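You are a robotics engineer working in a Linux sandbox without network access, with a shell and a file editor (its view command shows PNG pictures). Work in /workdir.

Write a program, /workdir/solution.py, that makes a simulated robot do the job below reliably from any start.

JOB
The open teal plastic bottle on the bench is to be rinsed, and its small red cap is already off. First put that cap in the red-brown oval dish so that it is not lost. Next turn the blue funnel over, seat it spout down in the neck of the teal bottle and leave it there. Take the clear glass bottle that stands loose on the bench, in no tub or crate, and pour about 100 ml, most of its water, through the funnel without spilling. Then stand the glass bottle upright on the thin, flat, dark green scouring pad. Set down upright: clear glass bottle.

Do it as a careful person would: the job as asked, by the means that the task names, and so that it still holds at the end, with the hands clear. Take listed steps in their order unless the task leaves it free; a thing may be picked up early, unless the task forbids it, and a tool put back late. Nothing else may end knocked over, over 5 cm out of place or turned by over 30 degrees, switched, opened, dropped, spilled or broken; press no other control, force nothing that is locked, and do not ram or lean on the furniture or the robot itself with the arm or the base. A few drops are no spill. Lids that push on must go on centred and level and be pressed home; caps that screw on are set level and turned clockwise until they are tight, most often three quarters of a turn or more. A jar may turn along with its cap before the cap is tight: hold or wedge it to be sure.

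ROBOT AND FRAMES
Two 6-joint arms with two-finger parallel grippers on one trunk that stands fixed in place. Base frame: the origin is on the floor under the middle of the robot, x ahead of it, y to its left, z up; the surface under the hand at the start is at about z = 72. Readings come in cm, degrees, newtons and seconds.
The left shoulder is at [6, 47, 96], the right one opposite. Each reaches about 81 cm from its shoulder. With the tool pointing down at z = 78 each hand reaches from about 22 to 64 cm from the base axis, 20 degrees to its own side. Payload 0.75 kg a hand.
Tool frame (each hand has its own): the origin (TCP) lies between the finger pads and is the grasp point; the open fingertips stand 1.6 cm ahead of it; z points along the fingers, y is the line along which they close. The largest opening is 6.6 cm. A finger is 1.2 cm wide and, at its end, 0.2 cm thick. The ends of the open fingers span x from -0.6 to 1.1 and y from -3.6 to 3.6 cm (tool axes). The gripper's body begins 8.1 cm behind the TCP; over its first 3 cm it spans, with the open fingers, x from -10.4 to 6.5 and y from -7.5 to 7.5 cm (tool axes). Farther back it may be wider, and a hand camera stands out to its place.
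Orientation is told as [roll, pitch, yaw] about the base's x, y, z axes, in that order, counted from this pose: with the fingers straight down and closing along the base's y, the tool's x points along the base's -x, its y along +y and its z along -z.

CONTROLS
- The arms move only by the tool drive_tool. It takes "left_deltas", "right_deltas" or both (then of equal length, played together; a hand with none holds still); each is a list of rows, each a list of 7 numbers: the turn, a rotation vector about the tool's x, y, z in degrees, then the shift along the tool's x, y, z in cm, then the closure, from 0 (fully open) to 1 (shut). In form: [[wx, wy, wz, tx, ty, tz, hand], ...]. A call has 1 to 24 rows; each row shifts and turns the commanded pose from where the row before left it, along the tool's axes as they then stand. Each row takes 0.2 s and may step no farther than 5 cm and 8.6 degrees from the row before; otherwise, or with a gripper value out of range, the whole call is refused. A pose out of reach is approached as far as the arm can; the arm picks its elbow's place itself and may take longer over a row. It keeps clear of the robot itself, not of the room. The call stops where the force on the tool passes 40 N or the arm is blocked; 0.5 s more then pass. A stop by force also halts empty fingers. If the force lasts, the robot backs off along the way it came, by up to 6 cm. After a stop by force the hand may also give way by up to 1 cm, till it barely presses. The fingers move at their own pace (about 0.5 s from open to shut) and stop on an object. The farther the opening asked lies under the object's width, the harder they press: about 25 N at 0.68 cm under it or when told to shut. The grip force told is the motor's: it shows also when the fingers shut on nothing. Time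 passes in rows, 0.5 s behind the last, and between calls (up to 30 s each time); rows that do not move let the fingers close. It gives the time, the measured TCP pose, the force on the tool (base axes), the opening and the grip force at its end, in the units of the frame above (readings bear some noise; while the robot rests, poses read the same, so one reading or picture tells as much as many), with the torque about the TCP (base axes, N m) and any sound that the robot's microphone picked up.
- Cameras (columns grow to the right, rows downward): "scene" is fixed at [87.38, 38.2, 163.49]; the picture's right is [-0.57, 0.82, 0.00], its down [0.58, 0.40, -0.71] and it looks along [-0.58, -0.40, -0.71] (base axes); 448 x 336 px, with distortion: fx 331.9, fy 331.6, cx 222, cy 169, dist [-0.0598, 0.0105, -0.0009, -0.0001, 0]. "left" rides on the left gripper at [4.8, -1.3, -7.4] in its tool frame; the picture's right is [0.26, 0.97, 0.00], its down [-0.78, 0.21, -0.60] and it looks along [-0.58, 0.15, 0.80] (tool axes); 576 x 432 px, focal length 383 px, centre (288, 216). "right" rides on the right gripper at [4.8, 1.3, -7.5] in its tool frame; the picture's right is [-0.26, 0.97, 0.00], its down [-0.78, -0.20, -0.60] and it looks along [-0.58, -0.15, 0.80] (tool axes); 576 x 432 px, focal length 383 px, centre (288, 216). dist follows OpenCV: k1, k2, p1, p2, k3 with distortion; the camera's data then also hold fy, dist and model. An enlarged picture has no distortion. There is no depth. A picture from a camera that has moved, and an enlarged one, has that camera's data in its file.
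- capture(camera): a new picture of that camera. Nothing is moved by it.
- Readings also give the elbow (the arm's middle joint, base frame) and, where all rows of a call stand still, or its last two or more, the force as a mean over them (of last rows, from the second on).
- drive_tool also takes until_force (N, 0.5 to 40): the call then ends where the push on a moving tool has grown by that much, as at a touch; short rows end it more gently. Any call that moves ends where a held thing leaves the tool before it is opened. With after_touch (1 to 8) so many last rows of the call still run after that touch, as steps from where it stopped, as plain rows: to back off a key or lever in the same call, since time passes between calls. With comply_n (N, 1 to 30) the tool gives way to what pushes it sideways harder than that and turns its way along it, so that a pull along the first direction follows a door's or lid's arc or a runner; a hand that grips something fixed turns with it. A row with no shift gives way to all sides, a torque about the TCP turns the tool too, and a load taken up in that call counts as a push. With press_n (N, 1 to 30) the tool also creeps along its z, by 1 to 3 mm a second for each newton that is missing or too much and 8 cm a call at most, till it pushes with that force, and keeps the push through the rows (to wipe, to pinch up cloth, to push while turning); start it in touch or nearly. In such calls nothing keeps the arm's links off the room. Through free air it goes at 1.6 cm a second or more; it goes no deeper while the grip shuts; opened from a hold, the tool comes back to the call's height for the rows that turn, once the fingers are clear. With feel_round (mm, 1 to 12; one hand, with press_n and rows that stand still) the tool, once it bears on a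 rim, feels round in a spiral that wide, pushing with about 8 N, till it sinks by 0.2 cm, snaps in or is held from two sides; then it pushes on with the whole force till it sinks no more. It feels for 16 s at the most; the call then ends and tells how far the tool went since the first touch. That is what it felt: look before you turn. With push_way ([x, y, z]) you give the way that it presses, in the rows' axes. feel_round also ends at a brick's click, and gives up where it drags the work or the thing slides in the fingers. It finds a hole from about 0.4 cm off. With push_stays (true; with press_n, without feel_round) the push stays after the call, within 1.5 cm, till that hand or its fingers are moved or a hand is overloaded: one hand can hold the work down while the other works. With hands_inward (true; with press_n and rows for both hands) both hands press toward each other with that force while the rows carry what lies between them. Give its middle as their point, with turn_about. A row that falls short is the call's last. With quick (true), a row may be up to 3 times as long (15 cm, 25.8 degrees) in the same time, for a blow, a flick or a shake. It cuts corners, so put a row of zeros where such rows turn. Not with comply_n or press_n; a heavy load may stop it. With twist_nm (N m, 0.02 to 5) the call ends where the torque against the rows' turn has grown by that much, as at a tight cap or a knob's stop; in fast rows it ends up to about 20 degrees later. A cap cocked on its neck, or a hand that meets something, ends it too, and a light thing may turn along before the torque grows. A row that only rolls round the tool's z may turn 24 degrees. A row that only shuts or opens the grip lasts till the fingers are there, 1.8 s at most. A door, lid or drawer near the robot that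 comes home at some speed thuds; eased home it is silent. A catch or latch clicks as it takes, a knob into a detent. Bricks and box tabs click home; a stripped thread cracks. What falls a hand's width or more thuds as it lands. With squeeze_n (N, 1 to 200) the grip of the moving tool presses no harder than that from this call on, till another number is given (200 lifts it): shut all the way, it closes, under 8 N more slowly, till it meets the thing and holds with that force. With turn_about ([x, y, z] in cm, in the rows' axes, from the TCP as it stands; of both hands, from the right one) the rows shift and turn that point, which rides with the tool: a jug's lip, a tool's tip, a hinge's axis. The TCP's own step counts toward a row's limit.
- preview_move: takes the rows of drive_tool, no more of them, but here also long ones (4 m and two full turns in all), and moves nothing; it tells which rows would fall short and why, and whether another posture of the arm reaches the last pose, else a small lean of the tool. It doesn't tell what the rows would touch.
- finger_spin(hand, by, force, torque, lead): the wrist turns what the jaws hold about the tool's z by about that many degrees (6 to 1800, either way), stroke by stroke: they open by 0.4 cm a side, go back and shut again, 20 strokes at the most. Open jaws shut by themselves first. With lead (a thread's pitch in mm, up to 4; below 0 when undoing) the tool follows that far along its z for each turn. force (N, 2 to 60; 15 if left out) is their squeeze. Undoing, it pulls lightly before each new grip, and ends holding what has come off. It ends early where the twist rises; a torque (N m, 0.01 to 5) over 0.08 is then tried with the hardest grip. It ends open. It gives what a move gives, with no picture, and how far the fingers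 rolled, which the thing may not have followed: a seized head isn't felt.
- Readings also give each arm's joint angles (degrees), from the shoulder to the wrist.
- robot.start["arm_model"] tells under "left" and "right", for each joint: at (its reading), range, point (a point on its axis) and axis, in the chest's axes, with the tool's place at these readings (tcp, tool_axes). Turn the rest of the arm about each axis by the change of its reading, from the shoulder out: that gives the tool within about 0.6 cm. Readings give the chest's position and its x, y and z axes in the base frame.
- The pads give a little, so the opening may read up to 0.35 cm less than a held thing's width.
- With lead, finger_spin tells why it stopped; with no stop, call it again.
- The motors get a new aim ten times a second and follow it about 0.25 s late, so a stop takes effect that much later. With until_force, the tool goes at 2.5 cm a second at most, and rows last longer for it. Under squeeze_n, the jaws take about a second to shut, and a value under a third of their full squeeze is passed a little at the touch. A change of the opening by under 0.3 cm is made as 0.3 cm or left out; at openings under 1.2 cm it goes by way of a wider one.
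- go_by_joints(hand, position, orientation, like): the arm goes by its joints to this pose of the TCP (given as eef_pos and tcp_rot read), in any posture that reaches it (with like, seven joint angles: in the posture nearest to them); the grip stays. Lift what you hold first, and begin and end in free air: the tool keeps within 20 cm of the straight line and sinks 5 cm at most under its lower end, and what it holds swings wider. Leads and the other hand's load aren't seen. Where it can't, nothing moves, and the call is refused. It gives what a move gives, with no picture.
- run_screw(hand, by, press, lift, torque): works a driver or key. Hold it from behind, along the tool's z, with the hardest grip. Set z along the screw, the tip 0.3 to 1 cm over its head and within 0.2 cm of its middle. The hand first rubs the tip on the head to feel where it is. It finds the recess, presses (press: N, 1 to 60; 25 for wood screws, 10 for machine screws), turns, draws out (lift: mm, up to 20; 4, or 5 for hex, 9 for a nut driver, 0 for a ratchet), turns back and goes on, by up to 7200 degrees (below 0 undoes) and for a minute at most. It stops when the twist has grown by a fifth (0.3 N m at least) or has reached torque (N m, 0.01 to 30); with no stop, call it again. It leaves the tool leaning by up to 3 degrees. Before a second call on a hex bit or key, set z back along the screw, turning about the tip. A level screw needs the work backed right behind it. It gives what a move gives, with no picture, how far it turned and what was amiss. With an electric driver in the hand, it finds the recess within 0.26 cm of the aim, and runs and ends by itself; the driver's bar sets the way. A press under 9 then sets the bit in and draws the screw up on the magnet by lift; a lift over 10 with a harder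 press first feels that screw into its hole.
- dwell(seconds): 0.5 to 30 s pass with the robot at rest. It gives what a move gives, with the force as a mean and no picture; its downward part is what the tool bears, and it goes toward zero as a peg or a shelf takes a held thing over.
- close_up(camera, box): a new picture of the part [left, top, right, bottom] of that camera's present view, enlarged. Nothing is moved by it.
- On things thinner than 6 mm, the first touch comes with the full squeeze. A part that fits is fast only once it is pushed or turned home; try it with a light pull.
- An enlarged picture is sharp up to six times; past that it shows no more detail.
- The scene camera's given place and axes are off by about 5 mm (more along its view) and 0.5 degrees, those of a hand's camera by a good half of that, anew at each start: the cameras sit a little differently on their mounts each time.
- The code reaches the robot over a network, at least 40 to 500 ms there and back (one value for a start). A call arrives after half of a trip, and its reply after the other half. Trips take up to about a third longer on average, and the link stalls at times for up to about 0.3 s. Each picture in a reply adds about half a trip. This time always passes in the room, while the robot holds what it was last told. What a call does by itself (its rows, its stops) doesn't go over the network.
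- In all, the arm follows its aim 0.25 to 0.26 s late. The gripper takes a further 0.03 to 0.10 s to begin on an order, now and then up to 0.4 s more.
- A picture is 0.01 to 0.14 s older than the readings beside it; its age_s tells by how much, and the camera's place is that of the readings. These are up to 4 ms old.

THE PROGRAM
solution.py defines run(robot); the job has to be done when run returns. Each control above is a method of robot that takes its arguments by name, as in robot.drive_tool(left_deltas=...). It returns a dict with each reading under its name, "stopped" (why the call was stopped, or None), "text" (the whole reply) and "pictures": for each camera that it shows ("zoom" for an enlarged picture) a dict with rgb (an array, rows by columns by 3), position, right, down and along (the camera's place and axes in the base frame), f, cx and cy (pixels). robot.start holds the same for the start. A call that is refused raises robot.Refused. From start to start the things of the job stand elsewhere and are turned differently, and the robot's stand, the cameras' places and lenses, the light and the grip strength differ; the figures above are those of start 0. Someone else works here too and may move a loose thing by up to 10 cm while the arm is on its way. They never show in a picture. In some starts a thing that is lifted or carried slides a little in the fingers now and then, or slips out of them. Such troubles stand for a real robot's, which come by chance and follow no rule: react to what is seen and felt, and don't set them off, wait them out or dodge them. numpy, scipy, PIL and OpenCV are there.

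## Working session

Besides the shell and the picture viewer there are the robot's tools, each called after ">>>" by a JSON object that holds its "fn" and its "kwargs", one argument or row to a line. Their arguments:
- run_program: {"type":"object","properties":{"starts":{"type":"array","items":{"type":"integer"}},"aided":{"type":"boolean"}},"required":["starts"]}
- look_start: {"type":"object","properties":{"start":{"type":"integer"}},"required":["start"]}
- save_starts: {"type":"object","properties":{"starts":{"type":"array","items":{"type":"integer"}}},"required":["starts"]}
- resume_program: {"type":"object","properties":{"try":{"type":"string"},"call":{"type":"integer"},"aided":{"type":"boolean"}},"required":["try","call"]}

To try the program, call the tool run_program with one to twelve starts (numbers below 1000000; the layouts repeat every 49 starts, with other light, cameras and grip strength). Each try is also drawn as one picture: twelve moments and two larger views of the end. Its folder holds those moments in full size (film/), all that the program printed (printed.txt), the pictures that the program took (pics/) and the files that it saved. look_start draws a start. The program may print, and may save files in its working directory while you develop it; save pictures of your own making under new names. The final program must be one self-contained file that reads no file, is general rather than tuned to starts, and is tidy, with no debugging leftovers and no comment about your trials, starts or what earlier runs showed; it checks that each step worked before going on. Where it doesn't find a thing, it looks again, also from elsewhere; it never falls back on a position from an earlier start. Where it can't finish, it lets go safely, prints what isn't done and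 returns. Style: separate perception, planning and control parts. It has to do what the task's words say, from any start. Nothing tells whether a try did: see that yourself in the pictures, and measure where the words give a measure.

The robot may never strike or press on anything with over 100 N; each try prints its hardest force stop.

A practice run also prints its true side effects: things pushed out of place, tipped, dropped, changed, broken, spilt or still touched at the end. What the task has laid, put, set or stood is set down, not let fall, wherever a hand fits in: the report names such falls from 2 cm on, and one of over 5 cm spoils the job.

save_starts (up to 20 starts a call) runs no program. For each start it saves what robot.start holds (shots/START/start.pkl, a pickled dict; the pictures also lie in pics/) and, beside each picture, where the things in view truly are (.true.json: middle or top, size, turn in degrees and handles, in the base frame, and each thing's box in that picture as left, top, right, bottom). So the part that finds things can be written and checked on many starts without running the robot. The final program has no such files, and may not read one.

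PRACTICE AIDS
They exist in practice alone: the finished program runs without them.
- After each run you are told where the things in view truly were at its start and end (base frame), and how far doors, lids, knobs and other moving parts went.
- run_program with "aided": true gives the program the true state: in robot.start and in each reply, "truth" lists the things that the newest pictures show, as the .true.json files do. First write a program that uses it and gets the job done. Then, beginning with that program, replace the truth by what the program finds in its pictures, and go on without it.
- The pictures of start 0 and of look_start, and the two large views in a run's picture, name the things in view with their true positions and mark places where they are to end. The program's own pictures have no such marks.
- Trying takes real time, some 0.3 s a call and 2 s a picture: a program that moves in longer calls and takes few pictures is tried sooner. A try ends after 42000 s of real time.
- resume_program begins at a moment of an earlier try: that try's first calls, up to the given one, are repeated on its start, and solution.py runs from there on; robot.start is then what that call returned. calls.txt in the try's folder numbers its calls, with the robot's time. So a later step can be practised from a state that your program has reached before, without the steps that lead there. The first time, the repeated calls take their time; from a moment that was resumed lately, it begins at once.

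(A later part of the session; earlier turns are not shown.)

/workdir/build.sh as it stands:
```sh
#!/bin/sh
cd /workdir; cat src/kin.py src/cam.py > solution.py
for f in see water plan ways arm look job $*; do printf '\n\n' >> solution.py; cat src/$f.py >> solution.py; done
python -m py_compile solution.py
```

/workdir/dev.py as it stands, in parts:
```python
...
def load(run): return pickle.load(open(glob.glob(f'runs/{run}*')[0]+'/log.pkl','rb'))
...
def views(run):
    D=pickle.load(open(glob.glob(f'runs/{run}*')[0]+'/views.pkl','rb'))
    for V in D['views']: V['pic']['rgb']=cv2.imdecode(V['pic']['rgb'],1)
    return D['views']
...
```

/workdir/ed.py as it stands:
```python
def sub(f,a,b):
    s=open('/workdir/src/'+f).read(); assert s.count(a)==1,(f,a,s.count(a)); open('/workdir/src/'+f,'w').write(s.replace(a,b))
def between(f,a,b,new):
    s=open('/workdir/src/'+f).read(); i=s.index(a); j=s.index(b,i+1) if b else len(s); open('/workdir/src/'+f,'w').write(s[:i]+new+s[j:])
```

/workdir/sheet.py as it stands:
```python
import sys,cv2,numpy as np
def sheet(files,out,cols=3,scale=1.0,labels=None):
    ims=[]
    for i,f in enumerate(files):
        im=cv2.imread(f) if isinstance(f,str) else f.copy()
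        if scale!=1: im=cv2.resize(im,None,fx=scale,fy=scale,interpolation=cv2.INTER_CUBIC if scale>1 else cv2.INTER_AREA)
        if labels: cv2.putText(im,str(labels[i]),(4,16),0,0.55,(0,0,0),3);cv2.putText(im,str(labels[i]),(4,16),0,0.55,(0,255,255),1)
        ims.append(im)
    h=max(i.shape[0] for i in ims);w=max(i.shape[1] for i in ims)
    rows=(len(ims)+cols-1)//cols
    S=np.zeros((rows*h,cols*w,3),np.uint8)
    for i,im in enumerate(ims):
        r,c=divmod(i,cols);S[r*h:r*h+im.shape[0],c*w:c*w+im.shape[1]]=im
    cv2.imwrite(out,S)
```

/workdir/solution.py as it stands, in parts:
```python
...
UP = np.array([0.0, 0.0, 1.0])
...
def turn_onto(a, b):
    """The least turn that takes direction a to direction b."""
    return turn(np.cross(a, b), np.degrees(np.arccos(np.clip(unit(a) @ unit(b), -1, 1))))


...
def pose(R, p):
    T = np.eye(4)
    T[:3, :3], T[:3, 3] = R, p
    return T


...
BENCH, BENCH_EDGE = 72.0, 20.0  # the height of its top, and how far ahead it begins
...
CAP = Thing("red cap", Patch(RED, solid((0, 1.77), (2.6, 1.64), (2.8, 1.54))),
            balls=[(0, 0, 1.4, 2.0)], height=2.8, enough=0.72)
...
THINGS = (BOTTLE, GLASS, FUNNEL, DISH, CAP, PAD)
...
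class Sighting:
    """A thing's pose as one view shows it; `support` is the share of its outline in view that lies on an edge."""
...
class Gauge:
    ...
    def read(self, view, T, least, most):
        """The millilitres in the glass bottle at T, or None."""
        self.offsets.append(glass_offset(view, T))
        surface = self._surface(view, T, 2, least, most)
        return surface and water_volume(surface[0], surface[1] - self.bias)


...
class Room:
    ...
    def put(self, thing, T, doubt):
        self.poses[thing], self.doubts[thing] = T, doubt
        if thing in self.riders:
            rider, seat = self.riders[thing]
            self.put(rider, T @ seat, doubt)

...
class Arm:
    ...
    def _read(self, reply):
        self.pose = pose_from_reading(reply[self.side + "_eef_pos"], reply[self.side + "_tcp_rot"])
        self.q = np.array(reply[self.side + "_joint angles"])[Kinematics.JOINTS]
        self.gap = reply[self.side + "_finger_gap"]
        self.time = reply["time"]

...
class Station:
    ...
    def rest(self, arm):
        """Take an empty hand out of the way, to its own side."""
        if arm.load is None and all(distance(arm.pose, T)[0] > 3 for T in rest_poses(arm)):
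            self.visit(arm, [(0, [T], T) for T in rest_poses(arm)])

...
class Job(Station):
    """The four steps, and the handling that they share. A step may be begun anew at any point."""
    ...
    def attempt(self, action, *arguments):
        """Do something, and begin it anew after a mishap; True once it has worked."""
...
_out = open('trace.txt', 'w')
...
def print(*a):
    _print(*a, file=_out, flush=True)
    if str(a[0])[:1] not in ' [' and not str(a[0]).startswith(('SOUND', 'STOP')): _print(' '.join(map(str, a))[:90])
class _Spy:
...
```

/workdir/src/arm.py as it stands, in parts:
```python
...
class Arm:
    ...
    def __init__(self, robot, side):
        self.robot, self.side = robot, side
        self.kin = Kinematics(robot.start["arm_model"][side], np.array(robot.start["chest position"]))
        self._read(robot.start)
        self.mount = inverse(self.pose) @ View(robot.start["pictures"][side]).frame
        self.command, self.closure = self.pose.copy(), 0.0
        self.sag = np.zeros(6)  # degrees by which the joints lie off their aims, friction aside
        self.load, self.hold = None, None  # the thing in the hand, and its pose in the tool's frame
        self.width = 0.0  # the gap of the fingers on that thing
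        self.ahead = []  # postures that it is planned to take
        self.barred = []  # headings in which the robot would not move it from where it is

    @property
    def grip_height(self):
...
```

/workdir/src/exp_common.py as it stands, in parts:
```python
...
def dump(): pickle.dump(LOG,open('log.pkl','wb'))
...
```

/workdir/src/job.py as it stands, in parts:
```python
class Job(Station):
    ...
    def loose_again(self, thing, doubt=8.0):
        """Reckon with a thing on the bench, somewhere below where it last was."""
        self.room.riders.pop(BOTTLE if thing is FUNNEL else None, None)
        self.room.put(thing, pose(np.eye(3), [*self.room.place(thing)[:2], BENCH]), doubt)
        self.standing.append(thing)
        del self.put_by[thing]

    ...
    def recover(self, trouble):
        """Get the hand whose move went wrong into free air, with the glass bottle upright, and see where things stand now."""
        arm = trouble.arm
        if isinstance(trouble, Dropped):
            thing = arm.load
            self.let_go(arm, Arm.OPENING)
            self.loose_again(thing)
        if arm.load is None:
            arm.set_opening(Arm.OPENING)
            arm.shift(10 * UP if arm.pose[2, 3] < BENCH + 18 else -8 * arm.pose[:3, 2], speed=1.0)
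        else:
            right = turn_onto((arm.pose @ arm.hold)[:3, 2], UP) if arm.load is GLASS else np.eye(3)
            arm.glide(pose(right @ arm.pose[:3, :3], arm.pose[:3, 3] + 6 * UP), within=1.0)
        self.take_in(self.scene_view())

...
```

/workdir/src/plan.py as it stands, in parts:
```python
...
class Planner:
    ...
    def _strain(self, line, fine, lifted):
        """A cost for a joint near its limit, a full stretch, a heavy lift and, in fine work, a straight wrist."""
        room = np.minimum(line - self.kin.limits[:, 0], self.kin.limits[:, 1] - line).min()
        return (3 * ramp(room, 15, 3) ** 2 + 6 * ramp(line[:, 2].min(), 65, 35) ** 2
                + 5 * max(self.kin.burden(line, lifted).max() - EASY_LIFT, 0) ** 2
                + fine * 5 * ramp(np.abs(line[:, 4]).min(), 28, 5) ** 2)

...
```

>>> {"fn": "run_program", "kwargs": {
  "starts": [367,416]
}}

```text
start 367: the program ran to its end; ended at 594 s after 332 calls; force stops 0; side effects: none; picture: runs/059_start367/film.png
truly, at the start (base frame, cm): 
truly, at the end (base frame, cm): 
The left arm stopped: the funnel slipped out of the hand.
Trying again: the funnel has slid in the fingers.
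About 102 ml are poured.
The job is done.

start 416: the program ran to its end; ended at 447 s after 266 calls; force stops 0; side effects: none; picture: runs/059_start416/film.png
truly, at the start (base frame, cm): 
truly, at the end (base frame, cm): 
About 100 ml are poured.
The job is done.
```

View /workdir/runs/059_start367/film.png

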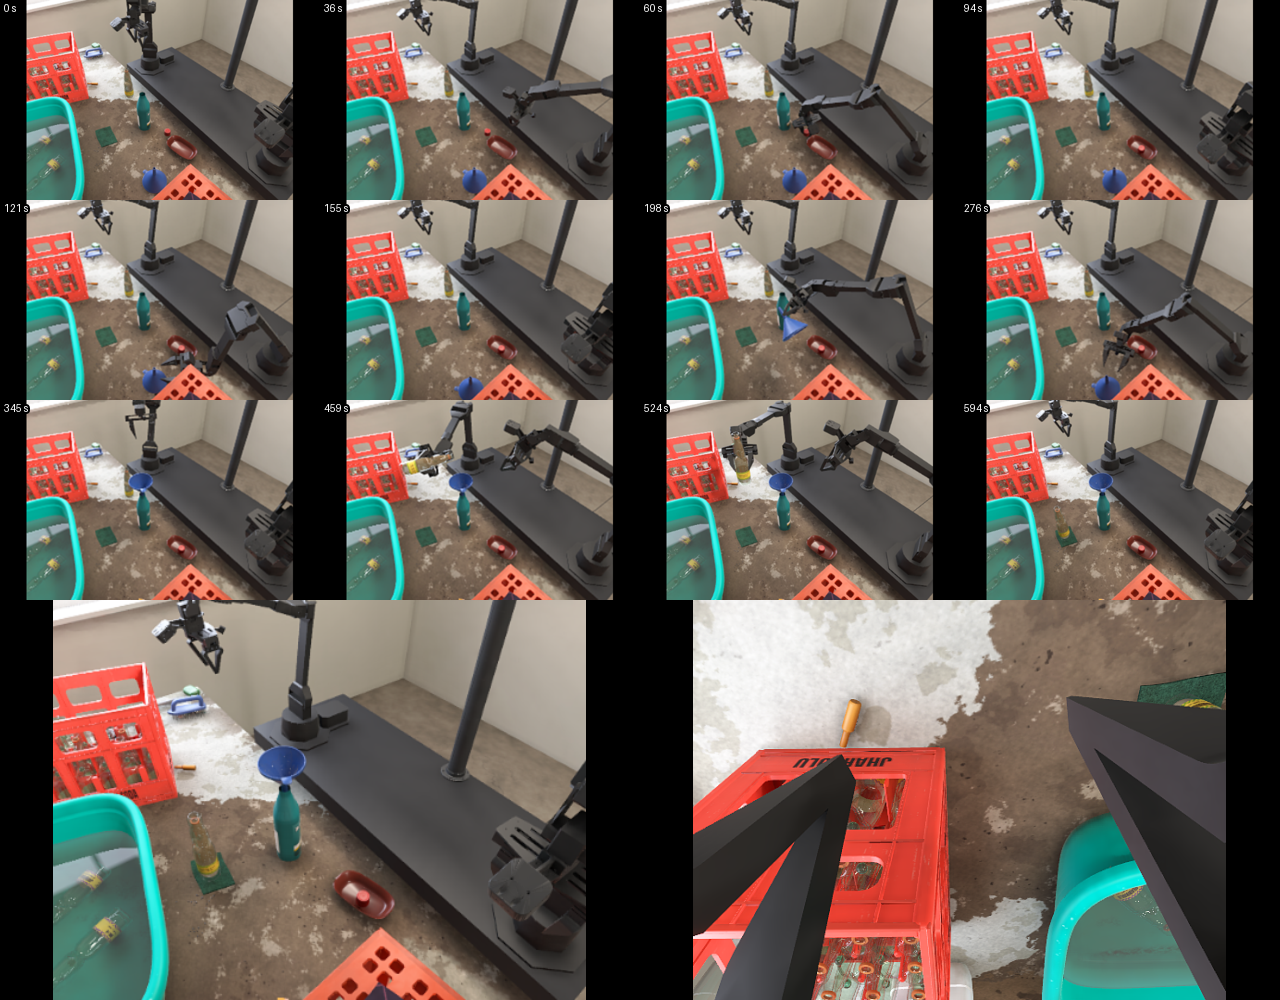

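```bash
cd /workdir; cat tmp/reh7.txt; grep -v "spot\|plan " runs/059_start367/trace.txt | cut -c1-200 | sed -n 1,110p
```

```text
 2 ok  407s mllr   Trying again: the dish is not where it was. ('moved', 'oval dish', 18, [1.6, 4.3]) (18)
 8 ok  406s llmr  things 1.0 r:back_away ('moved', 'scouring pad', 162, [-3.1, 9.3]) (20)
 9 ok  411s mllr   Trying again: the dish is not where it was. ('moved', 'oval dish', 12, [6.8, -2.0]) (16)
10 ok  391s lmrr  things 0.3 r:stand_glass ('moved', 'scouring pad', 53, [-5.4, -7.8]) (17)
11 ok  348s lmlr  LIFT 12.3 r:tip ('moved', 'glass bottle', 52, [-5.3, -1.0]) (15)
12 ok  396s llmr  things 0.4 r:stand_glass; LIFT 11.4 r:line_up/glass ('moved', 'scouring pad', 127, [-7.7, -4.0]) (14)
13 ok  387s mllr  LIFT 11.2 r:line_up/glass ('moved', 'red cap', 9, [-4.4, 0.0]) (18)
20 ok  386s mllr   Trying again: the dish is not where it was. ('moved', 'oval dish', 8, [4.7, -0.2]) (14)
23 ok  458s llrmr  LIFT 12.5 r:pick/glass Trying again: the glass bottle cannot be seen standing on the pad. ('moved', 'glass bottle', 188, [-5.0, 8.2]) (22)
bad 0
29 ok  382s mllr  things -0.3 r:stand_glass ('moved', 'funnel', 26, [-8.1, 0.8]) (18)
34 ok  366s mllr   Trying again: the dish is not where it was. ('moved', 'oval dish', 10, [-5.6, -3.1]) (14)
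36 ok  368s mllr   Trying again: the dish is not where it was. ('moved', 'oval dish', 12, [-6.8, -1.2]) (16)
40 ok  433s llmrr  things -0.4 r:back_away ('moved', 'glass bottle', 90, [4.1, -6.9]) (18)
41 ok  394s mllr   Trying again: the dish is not where it was. ('moved', 'oval dish', 22, [0.3, 6.5]) (13)
44 ok  408s mllr   Trying again: the dish is not where it was. ('moved', 'oval dish', 8, [3.5, -5.8]) (17)
45 ok  409s lmlr  LIFT 13.0 r:tip ('moved', 'teal bottle', 46, [8.4, -1.2]) (16)
bad 0
[0s c0] survey
[14s c9] cap_into_dish
[14s c9] inspect left oval dish
[29s c13] pick left red cap
[29s c13] inspect left red cap
[45s c17] close_in left red cap   
  v10 c19 left track red cap: [27.95  0.22 71.87] ax [-0.01 -0.01  1.  ] sup 1.00 vis 1.00 
  v11 c22 left track red cap: [27.85  0.09 72.12] ax [-0.01 -0.04  1.  ] sup 0.99 vis 1.00 
  v12 c33 in hand red cap: height 2.25 slide 0.0 gap 3.49
  v13 c35 in hand red cap: height 2.25 slide 0.0 gap 3.48
  v14 c36 left track oval dish: [28.34 13.39 72.01] ax [ 0.   -0.01  1.  ] sup 1.00 vis 0.21 
[77s c39] let_go left  
  v15 c46 left track oval dish: [28.46 13.   72.02] ax [ 0.02 -0.05  1.  ] sup 0.95 vis 0.61 
  cap in dish (array([ 0.67, -0.79,  0.22]), np.float64(0.94))
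[87s c46] seat_funnel
[87s c46] find_anew teal bottle
[95s c49] pick left funnel
[95s c49] inspect left funnel
[111s c53] close_in left funnel   
  v18 c55 left track funnel: [46.08 18.05 71.71] ax [0.03 0.03 1.  ] sup 0.96 vis 0.26 
  v19 c58 left track funnel: [47.01 17.46 71.77] ax [0.02 0.02 1.  ] sup 0.83 vis 0.38 
  v20 c61 left track funnel: [48.1  17.07 71.61] ax [0.02 0.01 1.  ] sup 0.90 vis 0.42 
  v21 c64 left track funnel: [48.49 16.97 71.65] ax [0.02 0.01 1.  ] sup 0.82 vis 0.44 
  v22 c66 left track funnel: [48.54 17.09 71.74] ax [0.01 0.01 1.  ] sup 0.79 vis 0.49 
STOP 74 stopped in row 5 (left hand): the held thing left the tool; the commanded p ('left', [48.64, 17.05, 87.61], [1.6, -0.1, 2.1], [31.8, 31.4, 0.0, 125.4, -10.2, -57.6, 5.2])
The left arm stopped: the funnel slipped out of the hand.
[136s c74] recover 
[136s c74] let_go left 
[146s c81] seat_funnel
[146s c81] find_anew teal bottle
[155s c84] pick left funnel
[155s c84] inspect left funnel
[170s c88] close_in left funnel   
  v26 c90 left track funnel: [51.83 18.45 72.37] ax [-0.01  0.02  1.  ] sup 0.94 vis 0.33 
  v27 c92 left track funnel: [52.18 18.61 72.31] ax [-0.01  0.02  1.  ] sup 0.89 vis 0.38 
  v28 c95 left track funnel: [52.36 18.75 72.22] ax [-0.    0.03  1.  ] sup 0.92 vis 0.41 
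  v29 c98 left track funnel: [52.48 18.85 72.08] ax [0.   0.04 1.  ] sup 0.93 vis 0.44 
  v30 c100 left track funnel: [52.59 18.91 71.92] ax [-0.01  0.04  1.  ] sup 0.92 vis 0.46 
  v31 c109 in hand funnel: height 8.80 slide -0.01 gap 1.74
[192s c109] line_up left funnel 
  v32 c113 in hand funnel: height 8.79 slide 1.01 gap 1.67
[206s c113] set_down left 
  v33 c114 in hand funnel: height 9.80 slide -0.04 gap 1.67
  v34 c118 in hand funnel: height 9.77 slide 0.48 gap 1.64
  SINK left 3.66 foot z 71.7 z/Fz 90.5/5 89.8/4 88.9/4 88.0/8 87.2/6 86.5/5 85.7/6 84.9/7 84.2/8 83.3/8 82.4/8 82.1/10 82.0/13 81.9/14 82.0/4
[239s c133] let_go left    
Trying again: the funnel has slid in the fingers.
[247s c137] seat_funnel
[247s c137] find_anew teal bottle
[255s c140] pick left funnel
[255s c140] inspect left funnel
[269s c143] close_in left funnel   
  v37 c145 left track funnel: [52.93 17.3  72.4 ] ax [-0.01  0.02  1.  ] sup 0.91 vis 0.35 
  v38 c147 left track funnel: [53.12 17.31 72.31] ax [-0.01  0.02  1.  ] sup 0.94 vis 0.35 
  v39 c150 left track funnel: [53.38 17.51 72.23] ax [-0.    0.03  1.  ] sup 0.90 vis 0.42 
  v40 c153 left track funnel: [53.5  17.59 72.1 ] ax [-0.    0.04  1.  ] sup 0.97 vis 0.43 
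  v41 c155 left track funnel: [53.59 17.65 71.97] ax [-0.01  0.04  1.  ] sup 1.00 vis 0.44 
  v42 c165 in hand funnel: height 8.70 slide -0.07 gap 1.8
[292s c165] line_up left funnel 
  v43 c169 in hand funnel: height 8.63 slide 0.1 gap 1.79
  v44 c171 right track funnel: [ 34.71 -10.79 117.03] ax [ 0.01  0.05 -1.  ] sup 0.76 vis 1.00 
  v44 c171 right track teal bottle: [ 36.01 -11.37  72.95] ax [-0.05  0.    1.  ] sup 0.93 vis 0.58 
  v45 c172 scene track funnel: [ 34.29 -11.79 115.69] ax [-0.04  0.05 -1.  ] sup 0.88 vis 1.00 
  v45 c172 scene track teal bottle: [ 33.49 -12.13  71.83] ax [-0.  0.  1.] sup 0.81 vis 0.71 
  OFFSET funnel -> teal bottle [-0.5  -1.18 -7.15] expected [-0.05  0.11 -7.76]
  v46 c175 right track funnel: [ 34.35 -12.05 113.52] ax [ 0.02  0.06 -1.  ] sup 0.81 vis 1.00 
  v46 c175 right track teal bottle: [ 36.25 -11.22  72.77] ax [-0.06 -0.    1.  ] sup 0.93 vis 0.58 
  v47 c176 scene track funnel: [ 34.08 -12.49 112.59] ax [-0.05  0.02 -1.  ] sup 0.84 vis 1.00 
  v47 c176 scene track teal bottle: [ 33.11 -12.8   71.18] ax [-0.  0.  1.] sup 0.80 vis 0.73 
  OFFSET funnel -> teal bottle [-0.01  0.08 -3.74] expected [-0.05 -0.03 -3.5 ]
  SINK left -0.02 foot z 109.5 z/Fz 102.8/6 102.0/6 101.3/4 100.9/5
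  v48 c182 right track funnel: [ 34.65 -11.82 110.06] ax [ 0.02  0.05 -1.  ] sup 0.63 vis 1.00 
  still there True (0.85, array([ 0.06,  0.18, -3.56]))
  v49 c183 right track teal bottle: [ 36.19 -11.33  72.83] ax [-0.06  0.01  1.  ] sup 0.79 vis 0.58 
  still there True (1.5,)
[321s c183] let_go left        
  v50 c187 right track funnel: [ 34.67 -11.17 106.24] ax [-0.01 -0.03 -1.  ] sup 0.78 vis 1.00 
  v50 c187 right track teal bottle: [34.68 -9.77 68.53] ax [ 0.07 -0.1   0.99] sup 0.61 vis 0.48 
  v51 c188 scene track funnel: [ 34.07 -11.62 105.5 ] ax [-0.07 -0.05 -1.  ] sup 0.73 vis 1.00 
  v51 c188 scene track teal bottle: [ 33.1  -12.88  71.09] ax [-0.  0.  1.] sup 0.60 vis 0.86 
  OFFSET funnel -> teal bottle [ 1.92 -0.81 -0.69] expected [ 0.   -0.    3.75]
  v52 c194 right track funnel: [ 34.71 -11.18 106.25] ax [-0.01 -0.03 -1.  ] sup 0.80 vis 1.00 
  v52 c194 right track teal bottle: [ 36.2  -11.31  72.79] ax [-0.05  0.    1.  ] sup 0.84 vis 0.58 
  v53 c195 scene track funnel: [ 33.92 -11.86 105.28] ax [-0.08 -0.05 -1.  ] sup 0.79 vis 1.00 
  v53 c195 scene track teal bottle: [ 32.8  -13.4   70.56] ax [-0.  0.  1.] sup 0.67 vis 0.87 
  OFFSET funnel -> teal bottle [0.51 0.33 3.53] expected [ 0.   -0.    3.75]
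[345s c195] pour
[345s c195] find_anew teal bottle
[350s c197] pick right glass bottle
[350s c197] inspect right glass bottle
[369s c202] close_in right glass bottle   
  v56 c204 right track glass bottle: [ 26.28 -39.03  73.17] ax [-0.04 -0.02  1.  ] sup 0.99 vis 0.86 
  v57 c208 right track glass bottle: [ 26.7  -38.72  73.26] ax [-0.04 -0.03  1.  ] sup 0.96 vis 1.00 
  v58 c211 right track glass bottle: [ 27.03 -38.66  73.13] ax [-0.04 -0.03  1.  ] sup 0.93 vis 1.00 
  v59 c214 right track glass bottle: [ 27.27 -38.64  73.01] ax [-0.04 -0.03  1.  ] sup 0.87 vis 0.79 
  v60 c224 in hand glass bottle: height 7.81 slide 0.17 gap 5.36
[393s c224] line_up right glass bottle 
  v61 c227 in hand glass bottle: height 7.99 slide 0.32 gap 5.25
  v62 c229 left track glass bottle: [ 50.88 -17.9  105.61] ax [ 0.07 -0.02  1.  ] sup 0.82 vis 1.00 
  v62 c229 left track funnel: [ 35.48 -13.09 104.29] ax [-0.04 -0.05 -1.  ] sup 0.86 vis 0.85 
  v63 c230 scene track glass bottle: [ 49.64 -18.17 105.83] ax [ 0.06 -0.02  1.  ] sup 0.70 vis 1.00 
  v63 c230 scene track funnel: [ 34.01 -11.69 105.41] ax [-0.07 -0.05 -1.  ] sup 0.84 vis 1.00 
  OFFSET glass bottle -> funnel [-16.27   5.84  -5.82] expected [-15.63   5.66  -5.05]
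  v64 c234 in hand glass bottle: height 8.31 slide -0.05 gap 5.25
  v65 c237 in hand glass bottle: height 8.26 slide -0.0 gap 5.25
  v66 c240 in hand glass bottle: height 8.26 slide -0.03 gap 5.25
  v67 c243 in hand glass bottle: height 8.24 slide 0.02 gap 5.25
  v68 c246 in hand glass bottle: height 8.26 slide -0.03 gap 5.25
  v69 c249 in hand glass bottle: height 8.24 slide 0.02 gap 5.25
  v70 c252 in hand glass bottle: height 8.26 slide -0.03 gap 5.25
```

```bash
cd /workdir && cat mkres.sh src/r3.py src/r2.py; sed -n 28,50p runs/058_start367/calls.txt | cut -c1-160; ls shots | tr '\n' ' '; sed -n 1,30p src/hook.py | cut -c1-200
```

```text
#!/bin/sh
# mkres.sh START SCRIPT : solution.py = program + hook + src/SCRIPT.py with the start's data
cd /workdir; ./build.sh hook $2
python - $1 <<'PY'
import pickle,sys,numpy as np
S=pickle.load(open(f'shots/{sys.argv[1]}/start.pkl','rb'))
for p in S['pictures'].values(): p['rgb']=p['rgb'].shape
S.pop('truth',None)
s=open('solution.py').read().replace("'STARTHEX'))","'%s'))\nfor _p in _START['pictures'].values(): _p['rgb'] = np.zeros(_p['rgb'], np.uint8)"%pickle.dumps(S).hex())
open('solution.py','w').write(s)
PY

_START = _pk.loads(bytes.fromhex('STARTHEX'))
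def run(robot):
    spy = _ROBOT[0] = _Spy(robot); now = robot.start; spy.start = _START
    try:
        job = Job(spy); arm = job.right
        for a in job.other: a._read(now); a.command = a.pose.copy()
        job.room.set_clutter(np.zeros(Room.CELLS.shape[:2], np.uint8))
        job.room.put(GLASS, pose(np.eye(3), [29, -38.3, 72]), 2)
        arm._exits = None
        _ex = Planner._exits; n = [0]
        def ex(self, q, w):
            e = _ex(self, q, w)
            return e if self.arm.barred else e[:1] + e[2:]
        Planner._exits = ex
        job.rest(arm); print('q', arm.q)
    finally:
        _out.close()

_START = _pk.loads(bytes.fromhex('STARTHEX'))
def run(robot):
    spy = _ROBOT[0] = _Spy(robot); now = robot.start; spy.start = _START
    try:
        job = Job(spy); arm = job.right
        for a in job.other: a._read(now); a.command = a.pose.copy()
        job.room.put(BOTTLE, pose(about_z(25.5), [52.8, -17.9, 71.6]), 1.5)
        arm.load, arm.hold, arm.width = FUNNEL, inverse(arm.pose) @ pose(about_y(180.0), [53.0, -18.0, 108.8]), arm.gap
        arm.load = None; job.let_go = lambda *a: None
        def once(name):
            setattr(arm, name, lambda *a, **k: delattr(arm, name))
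        once('shift'); once('set_opening')
        job.release_funnel(arm)
        print('depth', job.spout_depth(job.left))
    finally:
        _pk.dump(dict(views=_VIEWS, free=None, extra=_LOG), open('views.pkl', 'wb')); _out.close()
28 63.8 s drive_tool
29 65.0 s drive_tool
30 67.5 s drive_tool
31 70.2 s drive_tool
32 71.9 s drive_tool
33 72.2 s capture
34 75.6 s drive_tool
35 75.8 s capture
36 76.2 s capture
37 81.2 s drive_tool
38 81.4 s capture
39 82.0 s capture
40 85.5 s drive_tool
41 85.7 s capture
42 86.5 s capture
43 90.0 s drive_tool
44 90.3 s capture
45 94.0 s drive_tool
46 94.3 s capture
47 98.0 s drive_tool
48 98.3 s capture
49 101.6 s drive_tool
50 101.8 s capture
0 1 10 11 12 13 14 15 16 17 18 19 2 20 21 22 23 24 25 26 27 28 29 3 30 31 32 33 34 347 35 36 37 38 39 4 40 41 42 43 432 44 45 46 47 48 5 6 7 8 9 
# ---- development hook (not in the final program)
import pickle as _pk, time as _tm
np.set_printoptions(precision=2, suppress=True, linewidth=200)
_LOG = []; _VIEWS = []; _ROBOT = [None]; _NAMES = {CAP: 'lid', DISH: 'soap dish', FUNNEL: 'funnel', BOTTLE: 'thick bleach bottle', GLASS: 'dirty bottle', PAD: 'scouring pad'}
_out = open('trace.txt', 'w')
_print = print
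def print(*a):
    _print(*a, file=_out, flush=True)
    if str(a[0])[:1] not in ' [' and not str(a[0]).startswith(('SOUND', 'STOP')): _print(' '.join(map(str, a))[:90])
class _Spy:
    def __init__(s, r): s.r = r; s.start = r.start; s.Refused = r.Refused; s.n = 0; s.t = 0; s.truth = r.start.get('truth')
    def __getattr__(s, name):
        def call(**k):
            rep = getattr(s.r, name)(**k); s.n += 1; s.t = rep.get('time', s.t); s.text = rep.get('text', '')
            if name == 'drive_tool':
                d = 'left' if 'left_deltas' in k else 'right'; _LOG.append((s.n, d, rep[d + '_joint angles'], rep[d + '_ft_force'], rep[d + '_ft_torque'], rep['stopped'], len(k[d + '_deltas']), rep[d 
            if rep.get('truth'): s.truth = rep['truth']
            if rep.get('stopped'): print('STOP', s.n, rep['stopped'][:75], *[(k, rep[k + '_eef_pos'], rep[k + '_ft_force'], rep[k + '_joint angles']) for k in ('left', 'right') if k + ' hand' in rep['
            if 'sound' in rep and rep['sound']: print('SOUND', s.n, rep['sound'])
            return rep
        return call
_vinit = View.__init__
def _init(self, picture, hand=None, screens=()):
    _vinit(self, picture, hand, screens); self.id = len(_VIEWS); r = _ROBOT[0]
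    _VIEWS.append(dict(pic={k: (cv2.imencode('.png', np.ascontiguousarray(v, np.uint8))[1] if k == 'rgb' else v) for k, v in picture.items()}, cam=hand.side if hand else 'scene', screens=list(screens)
                       T=hand.pose.copy() if hand else None, gap=hand.gap if hand else None, hold=hand.hold if hand else None, seen=[]))
View.__init__ = _init
def _wrap(f):
    def g(view, thing, *a, **k):
```

>>> {"fn": "save_starts", "kwargs": {
  "starts": [367]
}}

```text
shots/367: start.pkl, 
```

```bash
cd /workdir && python - <<'EOF'
import pickle,numpy as np
D=pickle.load(open('runs/058_start367/views.pkl','rb'))
V=D['views']; hold=V[12]['hold']; print(hold, V[12]['gap'])
poses={}
for i in (7,8,9,11):
    for _,n,T,*r in V[i]['seen']:
        if T is not None: poses[n]=T
print({k:v[:3,3].round(1) for k,v in poses.items()})
blob=pickle.dumps(dict(hold=hold,poses=poses,free=D['free'].astype(np.float32))).hex()
open('src/r4.py','w').write('''
_START = _pk.loads(bytes.fromhex('STARTHEX'))
_B = _pk.loads(bytes.fromhex('%s'))
def run(robot):
    spy = _ROBOT[0] = _Spy(robot); now = robot.start; spy.start = _START
    try:
        job = Job(spy); arm = job.left
        for a in job.other: a._read(now); a.command = a.pose.copy()
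        job.room.free = _B['free']
        for t in THINGS:
            T = _B['poses'][t.name]; job.room.put(t, pose(turn_onto(T[:3, 2], UP) @ T[:3, :3], [*T[:2, 3], BENCH]), 1.8)
        arm.load, arm.hold, arm.width, arm.closure = CAP, _B['hold'], arm.gap, 1.0
        job.standing.remove(CAP); job.taken[CAP] = Sighting(_B['poses'][CAP.name], job.scene, 1, 1)
        print('cap', job.attempt(job.cap_into_dish)); job.rest(arm)
    finally:
        _pk.dump(dict(views=_VIEWS, free=None, extra=_LOG), open('views.pkl', 'wb')); _out.close()
''' % blob)
EOF
./mkres.sh 367 r4
```

```text
[[-0.99999707  0.         -0.00242025 -0.0392002 ]
 [ 0.          1.          0.          0.        ]
 [ 0.00242025  0.         -0.99999707  2.37258093]
 [ 0.          0.          0.          1.        ]] 3.46
{'teal bottle': array([ 34.6, -12.2,  71.4]), 'glass bottle': array([ 29.4, -39.5,  70.9]), 'funnel': array([48.9, 19.3, 72. ]), 'oval dish': array([28. , 13.3, 72.1]), 'red cap': array([27.9,  0. , 72.2]), 'scouring pad': array([ 56.7, -17.3,  71.7])}
```

>>> {"fn": "resume_program", "kwargs": {
  "try": "058_start367",
  "call": 32
}}

```text
start 367: the program ran to its end; ended at 139 s after 40 calls; force stops 0; side effects: none; picture: runs/061_start367/film.png
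truly, at the start (base frame, cm): 
truly, at the end (base frame, cm): 
Trying again: the dish is not where it was.
The left arm stopped: a pose was out of reach.
cap True
```

View /workdir/runs/061_start367/film.png

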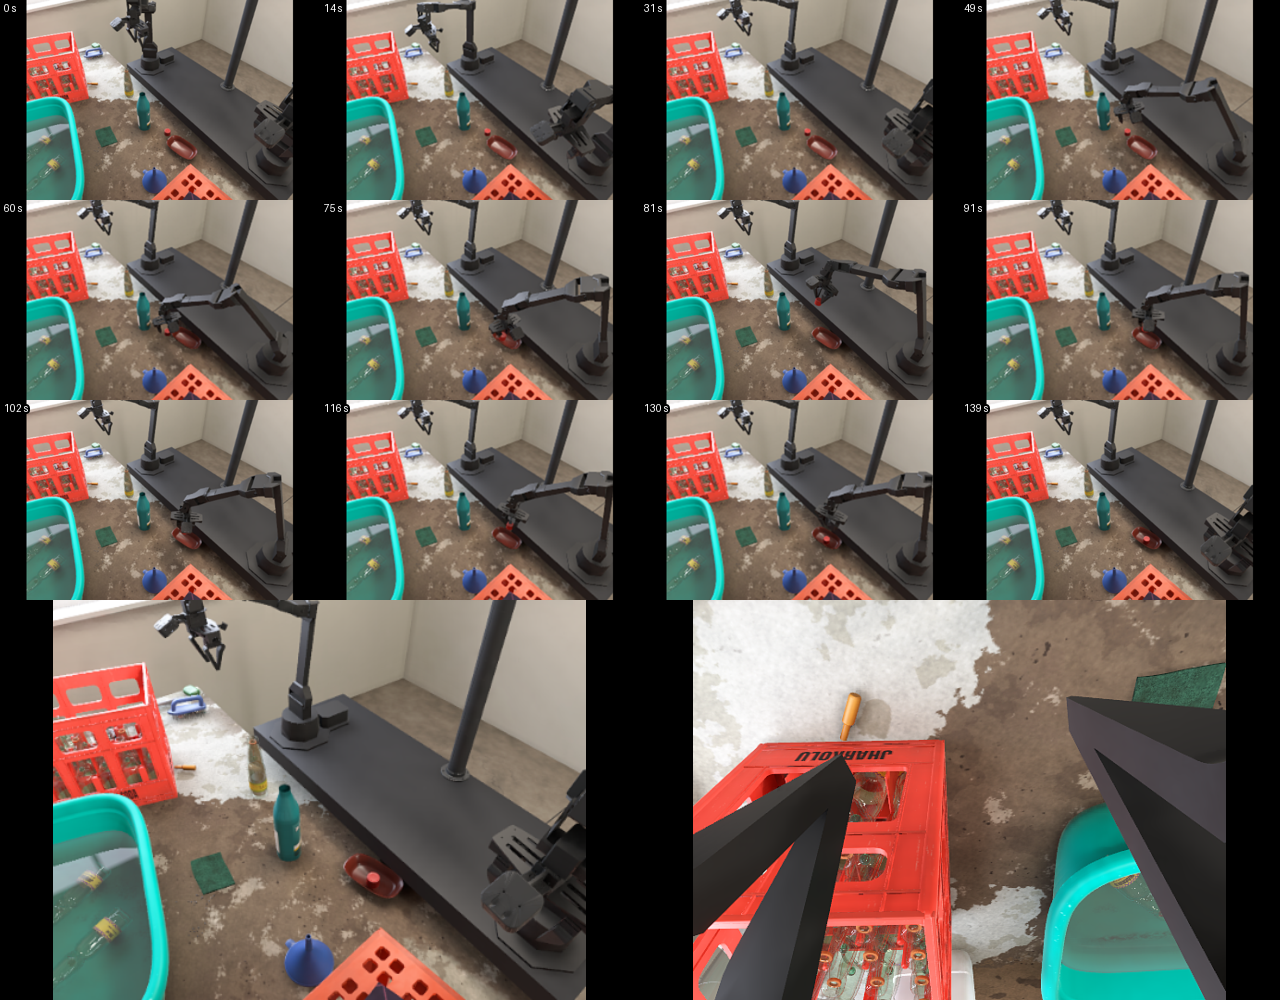

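```bash
cd /workdir && ./build.sh hook; cut -c1-200 runs/061_start367/trace.txt
```

```text
[0s c0] cap_into_dish
  v3 c1 in hand red cap: height 2.37 slide 0.0 gap 3.46
  plan left 3.7 [ 57.  21. 106.  -0.  54. 141.] [16.2 46.   9.3  7.7 21.5] 0.1s
  plan left 3.7 [ 57.  21. 106.  -0.  54. 141.] [16.2 46.   9.3  7.7 21.5] 0.1s
  v4 c3 in hand red cap: height 2.37 slide 0.0 gap 3.46
  v5 c4 left track oval dish: NONE
[75s c4] inspect left oval dish
  plan left 0.7 [ 78.  26.  79. -15.  73.  82.] [12.6 40.9 18.5  8.4 35.9] 0.2s
  v7 c7 scene spot teal bottle: [ 33.42 -12.    71.87] ax [ 0.01 -0.    1.  ] sup 0.85 vis 1.00 
  v7 c7 scene spot glass bottle: [ 27.9  -38.47  71.98] ax [ 0. -0.  1.] sup 0.71 vis 1.00 
  v7 c7 scene spot funnel: [48.9  19.32 72.  ] ax [0. 0. 1.] sup 0.92 vis 1.00 
  v7 c7 scene spot oval dish: [20.93 10.86 71.87] ax [ 0. -0.  1.] sup 0.91 vis 1.00 
  v7 c7 scene spot scouring pad: [ 55.76 -17.83  72.16] ax [-0.  0.  1.] sup 0.99 vis 1.00 
  plan left 1.8 [ 49.  25.  62.   0.  92. 154.] [19.2 46.  26.8 25.1 19.5] 0.2s
  v8 c9 left spot funnel: [50.11 19.96 71.92] ax [-0.03 -0.03  1.  ] sup 0.87 vis 0.68 
  v8 c9 left spot oval dish: [23.01 10.08 71.84] ax [-0.02 -0.02  1.  ] sup 0.99 vis 0.67 
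Trying again: the dish is not where it was.
[86s c9] cap_into_dish
  v9 c10 in hand red cap: height 2.37 slide 0.0 gap 3.46
  plan left 11.0 [ 65.  21. 105.  -0.  54. 113.] [14.  46.   9.3  3.5 25. ] 0.1s
  plan left 11.0 [ 65.  21. 105.  -0.  54. 113.] [14.  46.   9.3  3.5 25. ] 0.1s
  v10 c12 in hand red cap: height 2.37 slide 0.0 gap 3.46
  v11 c13 left track oval dish: [23.11  9.14 70.88] ax [-0.    0.01  1.  ] sup 0.68 vis 0.29 
The left arm stopped: a pose was out of reach.
[98s c18] recover 
  v12 c21 scene spot teal bottle: [ 33.42 -12.    71.87] ax [ 0.01 -0.    1.  ] sup 0.87 vis 1.00 
  v12 c21 scene spot glass bottle: [ 27.9  -38.43  71.97] ax [-0. -0.  1.] sup 0.74 vis 1.00 
  v12 c21 scene spot funnel: [48.91 19.29 72.  ] ax [0. 0. 1.] sup 0.94 vis 1.00 
  v12 c21 scene spot oval dish: [20.91 10.88 71.81] ax [-0. -0.  1.] sup 0.72 vis 1.00 
  v12 c21 scene spot scouring pad: [ 55.76 -17.83  72.17] ax [-0.  0.  1.] sup 0.99 vis 1.00 
[102s c21] cap_into_dish
  v13 c22 in hand red cap: height 2.37 slide 0.0 gap 3.46
  plan left 13.7 [ 67.  19. 109.   0.  52. -89.] [15.1 46.   9.3  1.9 30.3] 0.1s
  plan left 13.7 [ 67.  19. 109.   0.  52. -89.] [15.1 46.   9.3  1.9 30.3] 0.1s
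  v14 c26 in hand red cap: height 2.37 slide 0.0 gap 3.46
  v15 c27 left track oval dish: [22.38 10.84 72.11] ax [0.   0.01 1.  ] sup 0.75 vis 0.32 
[123s c31] let_go left  
  v16 c38 left track oval dish: [22.25 10.48 72.13] ax [-0.04 -0.    1.  ] sup 0.81 vis 0.58 
  cap in dish (array([ 0.5 , -0.6 ,  0.03]), np.float64(0.96))
cap True
  plan left 1.4 [  0. -11.  78.   0. 112.   0.] [42.6 46.  44.5 37.3 14.2] 0.0s
```

```bash
cd /workdir && cat > tmp/e.py <<'EOF'
from ed import *
sub('arm.py','''        self.barred = []  # headings in which the robot would not move it from where it is
''','''        self.barred = []  # headings in which the robot would not move it from where it is
        self.shunned = []  # postures in which its moves have been cut short
''')
sub('plan.py','''        """A cost for a joint near its limit, a full stretch, a heavy lift and, in fine work, a straight wrist."""''',
'''        """A cost for a joint near its limit, a full stretch, a heavy lift, a shunned posture and, if `fine`, a straight wrist."""''')
sub('plan.py','''                + fine * 5 *''','''                + 4 * sum(np.abs(line - q).max(1).min() < 15 for q in self.arm.shunned)
                + fine * 5 *''')
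sub('job.py','''            self.loose_again(thing)
        if arm.load is None:''','''            self.loose_again(thing)
        else:
            arm.shunned.append(arm.q)
        if arm.load is None:''')
EOF
PYTHONPATH=. python tmp/e.py && awk 'length>130{print FILENAME": "FNR": "length}' src/{kin,cam,see,water,plan,ways,arm,look,job}.py; diff -r old/v16 src | grep -v "^Only"; ./mkres.sh 367 r4
```

```text
diff -r old/v16/arm.py src/arm.py
41a42
>         self.shunned = []  # postures in which its moves have been cut short
diff -r old/v16/job.py src/job.py
415a416,417
>         else:
>             arm.shunned.append(arm.q)
diff -r old/v16/plan.py src/plan.py
231c231
<         """A cost for a joint near its limit, a full stretch, a heavy lift and, in fine work, a straight wrist."""
---
>         """A cost for a joint near its limit, a full stretch, a heavy lift, a shunned posture and, if `fine`, a straight wrist."""
234a235
>                 + 4 * sum(np.abs(line - q).max(1).min() < 15 for q in self.arm.shunned)
```

>>> {"fn": "resume_program", "kwargs": {
  "try": "058_start367",
  "call": 32
}}

```text
start 367: the program ran to its end; ended at 139 s after 39 calls; force stops 0; side effects: none; picture: runs/062_start367/film.png
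truly, at the start (base frame, cm): 
truly, at the end (base frame, cm): 
Trying again: the dish is not where it was.
The left arm stopped: a pose was out of reach.
cap True
```

```bash
cd /workdir && mkdir -p old/v17 && cp src/{kin,cam,see,water,plan,ways,arm,look,job}.py old/v17/ && ./build.sh && cat films.py; cat > ends.py <<'EOF'
# ends.py RUNPREFIX : the large end view of each try
import sys,glob,cv2
from sheet import sheet
R=sorted(sum([glob.glob(f'runs/{a}*') for a in sys.argv[1:]],[]))
sheet([cv2.imread(r+'/film.png')[660:1000,140:500] for r in R],'tmp/a.png',4,1.1,[r.split('start')[1] for r in R])
EOF
python ends.py 058; python -m pyflakes solution.py 2>&1 | head; grep -n "print(\|open(\|pickle\|truth\|PROBE" solution.py; wc solution.py
```

```text
import sys,glob,cv2,numpy as np
t=[]
for a in sys.argv[2:]:
    r,ids=a.split(':'); fs=sorted(glob.glob(f'runs/{r}/film/*.png'))
    for i in ids.split(','):
        im=cv2.resize(cv2.imread(fs[int(i)]),(448,336)); cv2.putText(im,r[4:]+' '+fs[int(i)].split('/')[-1],(2,14),0,0.5,(0,255,255)); t.append(im)
c=int(sys.argv[1])
while len(t)%c: t.append(0*t[0])
cv2.imwrite('tmp/a.png',np.vstack([np.hstack(t[i:i+c]) for i in range(0,len(t),c)]))
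python3.13: No module named pyflakes
1768:        print(f"About {self.TO_POUR + self.water_wanted - self.water_left:.0f} ml are poured.")
1844:                print(f"The {trouble.arm.side} arm stopped: {trouble}.")
1848:                print(f"Trying again: {trouble}.")
1850:                print(f"Giving up: {trouble}.")
1864:    print("Not done: " + "; ".join(what for _, what in steps) + "." if steps else "The job is done.")
 1864 11967 96478 solution.py
```

View /workdir/tmp/a.png

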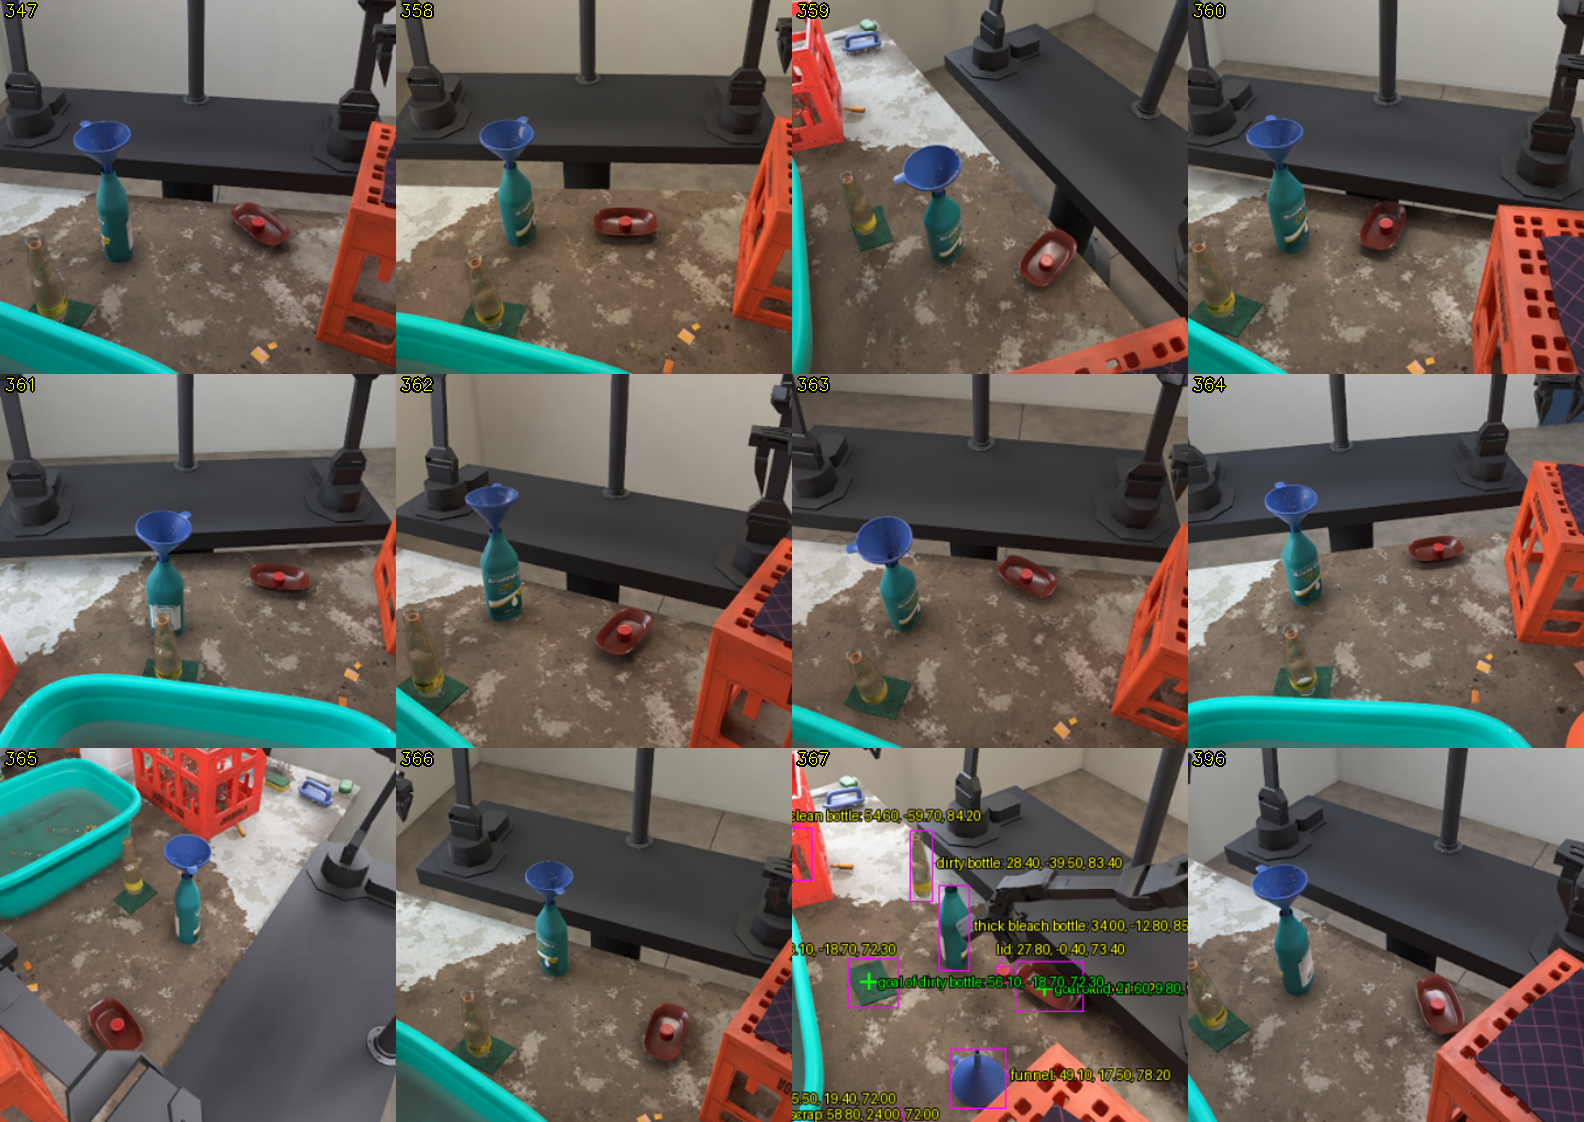

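```bash
cd /workdir && python - <<'EOF'
import ast,re,collections
s=open('solution.py').read(); t=ast.parse(s)
words=collections.Counter(re.findall(r'[A-Za-z_]\w*',s))
defs=set()
for n in ast.walk(t):
    if isinstance(n,(ast.FunctionDef,ast.ClassDef)): defs.add(n.name)
    elif isinstance(n,ast.Name) and isinstance(n.ctx,ast.Store): defs.add(n.id)
    elif isinstance(n,ast.Attribute) and isinstance(n.ctx,ast.Store): defs.add(n.attr)
    elif isinstance(n,ast.alias): defs.add(n.asname or n.name)
    elif isinstance(n,ast.arg): defs.add(n.arg)
print('used once:',[d for d in defs if words[d]<2])
print('longest line',max(map(len,s.splitlines())))
EOF
grep -n "#" solution.py | grep -v "====" | cut -c1-170; md5sum solution.py; cp solution.py old/v17/solution.py
```

```text
used once: []
longest line 130
23:# Geometry
27:TOOL_DOWN = np.diag([-1.0, 1.0, -1.0])  # the axes from which the tool's angles are counted
115:# Perception
118:BENCH, BENCH_EDGE = 72.0, 20.0  # the height of its top, and how far ahead it begins
458:        slides -= 2.2 * (gap - 1.62)  # the gap tells how deep the spout lies between the fingers, which shifts its picture
560:                         (20, 1.1), (21, 0.8), (22.8, 0.8)])  # heights and radii
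603:        self.misread, self.bias = 0.0, 0.0  # degrees of tilt beyond the arm's reading, and cm by which the line is seen too high
604:        self.offsets = []  # of the bottle from its believed pose, view by view
632:# Planning
635:TALL = BENCH + 36.0  # no other gear on the bench stands higher
636:EASY_LIFT, HARD_LIFT = 10.8, 12.0  # N m on a shoulder: up to the first it surely rises, past the second it may stall
637:STAND = np.array([17.0, 83.0])  # front and top of the robot's own stand
730:        self.riders = {}  # for a thing: the thing that sits on it, and its pose there
731:        self.slack = 0.0  # cm taken off the things' generous balls where there is no way otherwise
772:        whole = seen.view.hand is None or seen.in_view > 0.9  # a part of a near thing may pass for all of a far one
813:Plan = namedtuple("Plan", "cost path line label")  # the path leads to the first posture of the line
819:    WANTED = np.array([4.0, 4.0, 2.0, 3.0, 7.0])  # cm from: things, other arm, bench, stand, clutter
987:SEAT = pose(about_y(180.0), 33.25 * UP)  # the seated funnel in the teal bottle's frame
989:OUTFLOW = MOUTH + [0, 0.17, 0]  # the glass bottle pours while its water stands above this point
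1069:# A thing, the hands that may take it, its grips and how high up it may come to be held; the finger gaps that mean it is held
1070:# and the squeeze for it; the point on it that goes to a goal on a target, the ways about that goal and the things that it may
1071:# touch there; the mass that has to be raised on those ways, and further grips that serve only to fetch it nearer.
1083:# Control
1109:    PLAY = np.array([0.12, 0.8, 0.35, 0.1, 0.2, 0.1])  # degrees by which friction holds a joint off its aim
1118:        self.sag = np.zeros(6)  # degrees by which the joints lie off their aims, friction aside
1119:        self.load, self.hold = None, None  # the thing in the hand, and its pose in the tool's frame
1120:        self.width = 0.0  # the gap of the fingers on that thing
1121:        self.ahead = []  # postures that it is planned to take
1122:        self.barred = []  # headings in which the robot would not move it from where it is
1123:        self.shunned = []  # postures in which its moves have been cut short
1372:        if slide is None:  # it has slid far, and as far as its neck if the fingers have closed further
1419:        self.taken = {}  # how each thing was last seen before it was taken up
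1420:        self.put_by = {}  # which arm has left a thing at its goal
1421:        self.insertions = 0  # how often the spout has been lowered towards the neck
8c35c47e885b82b51025c1148de0656e  solution.py
```

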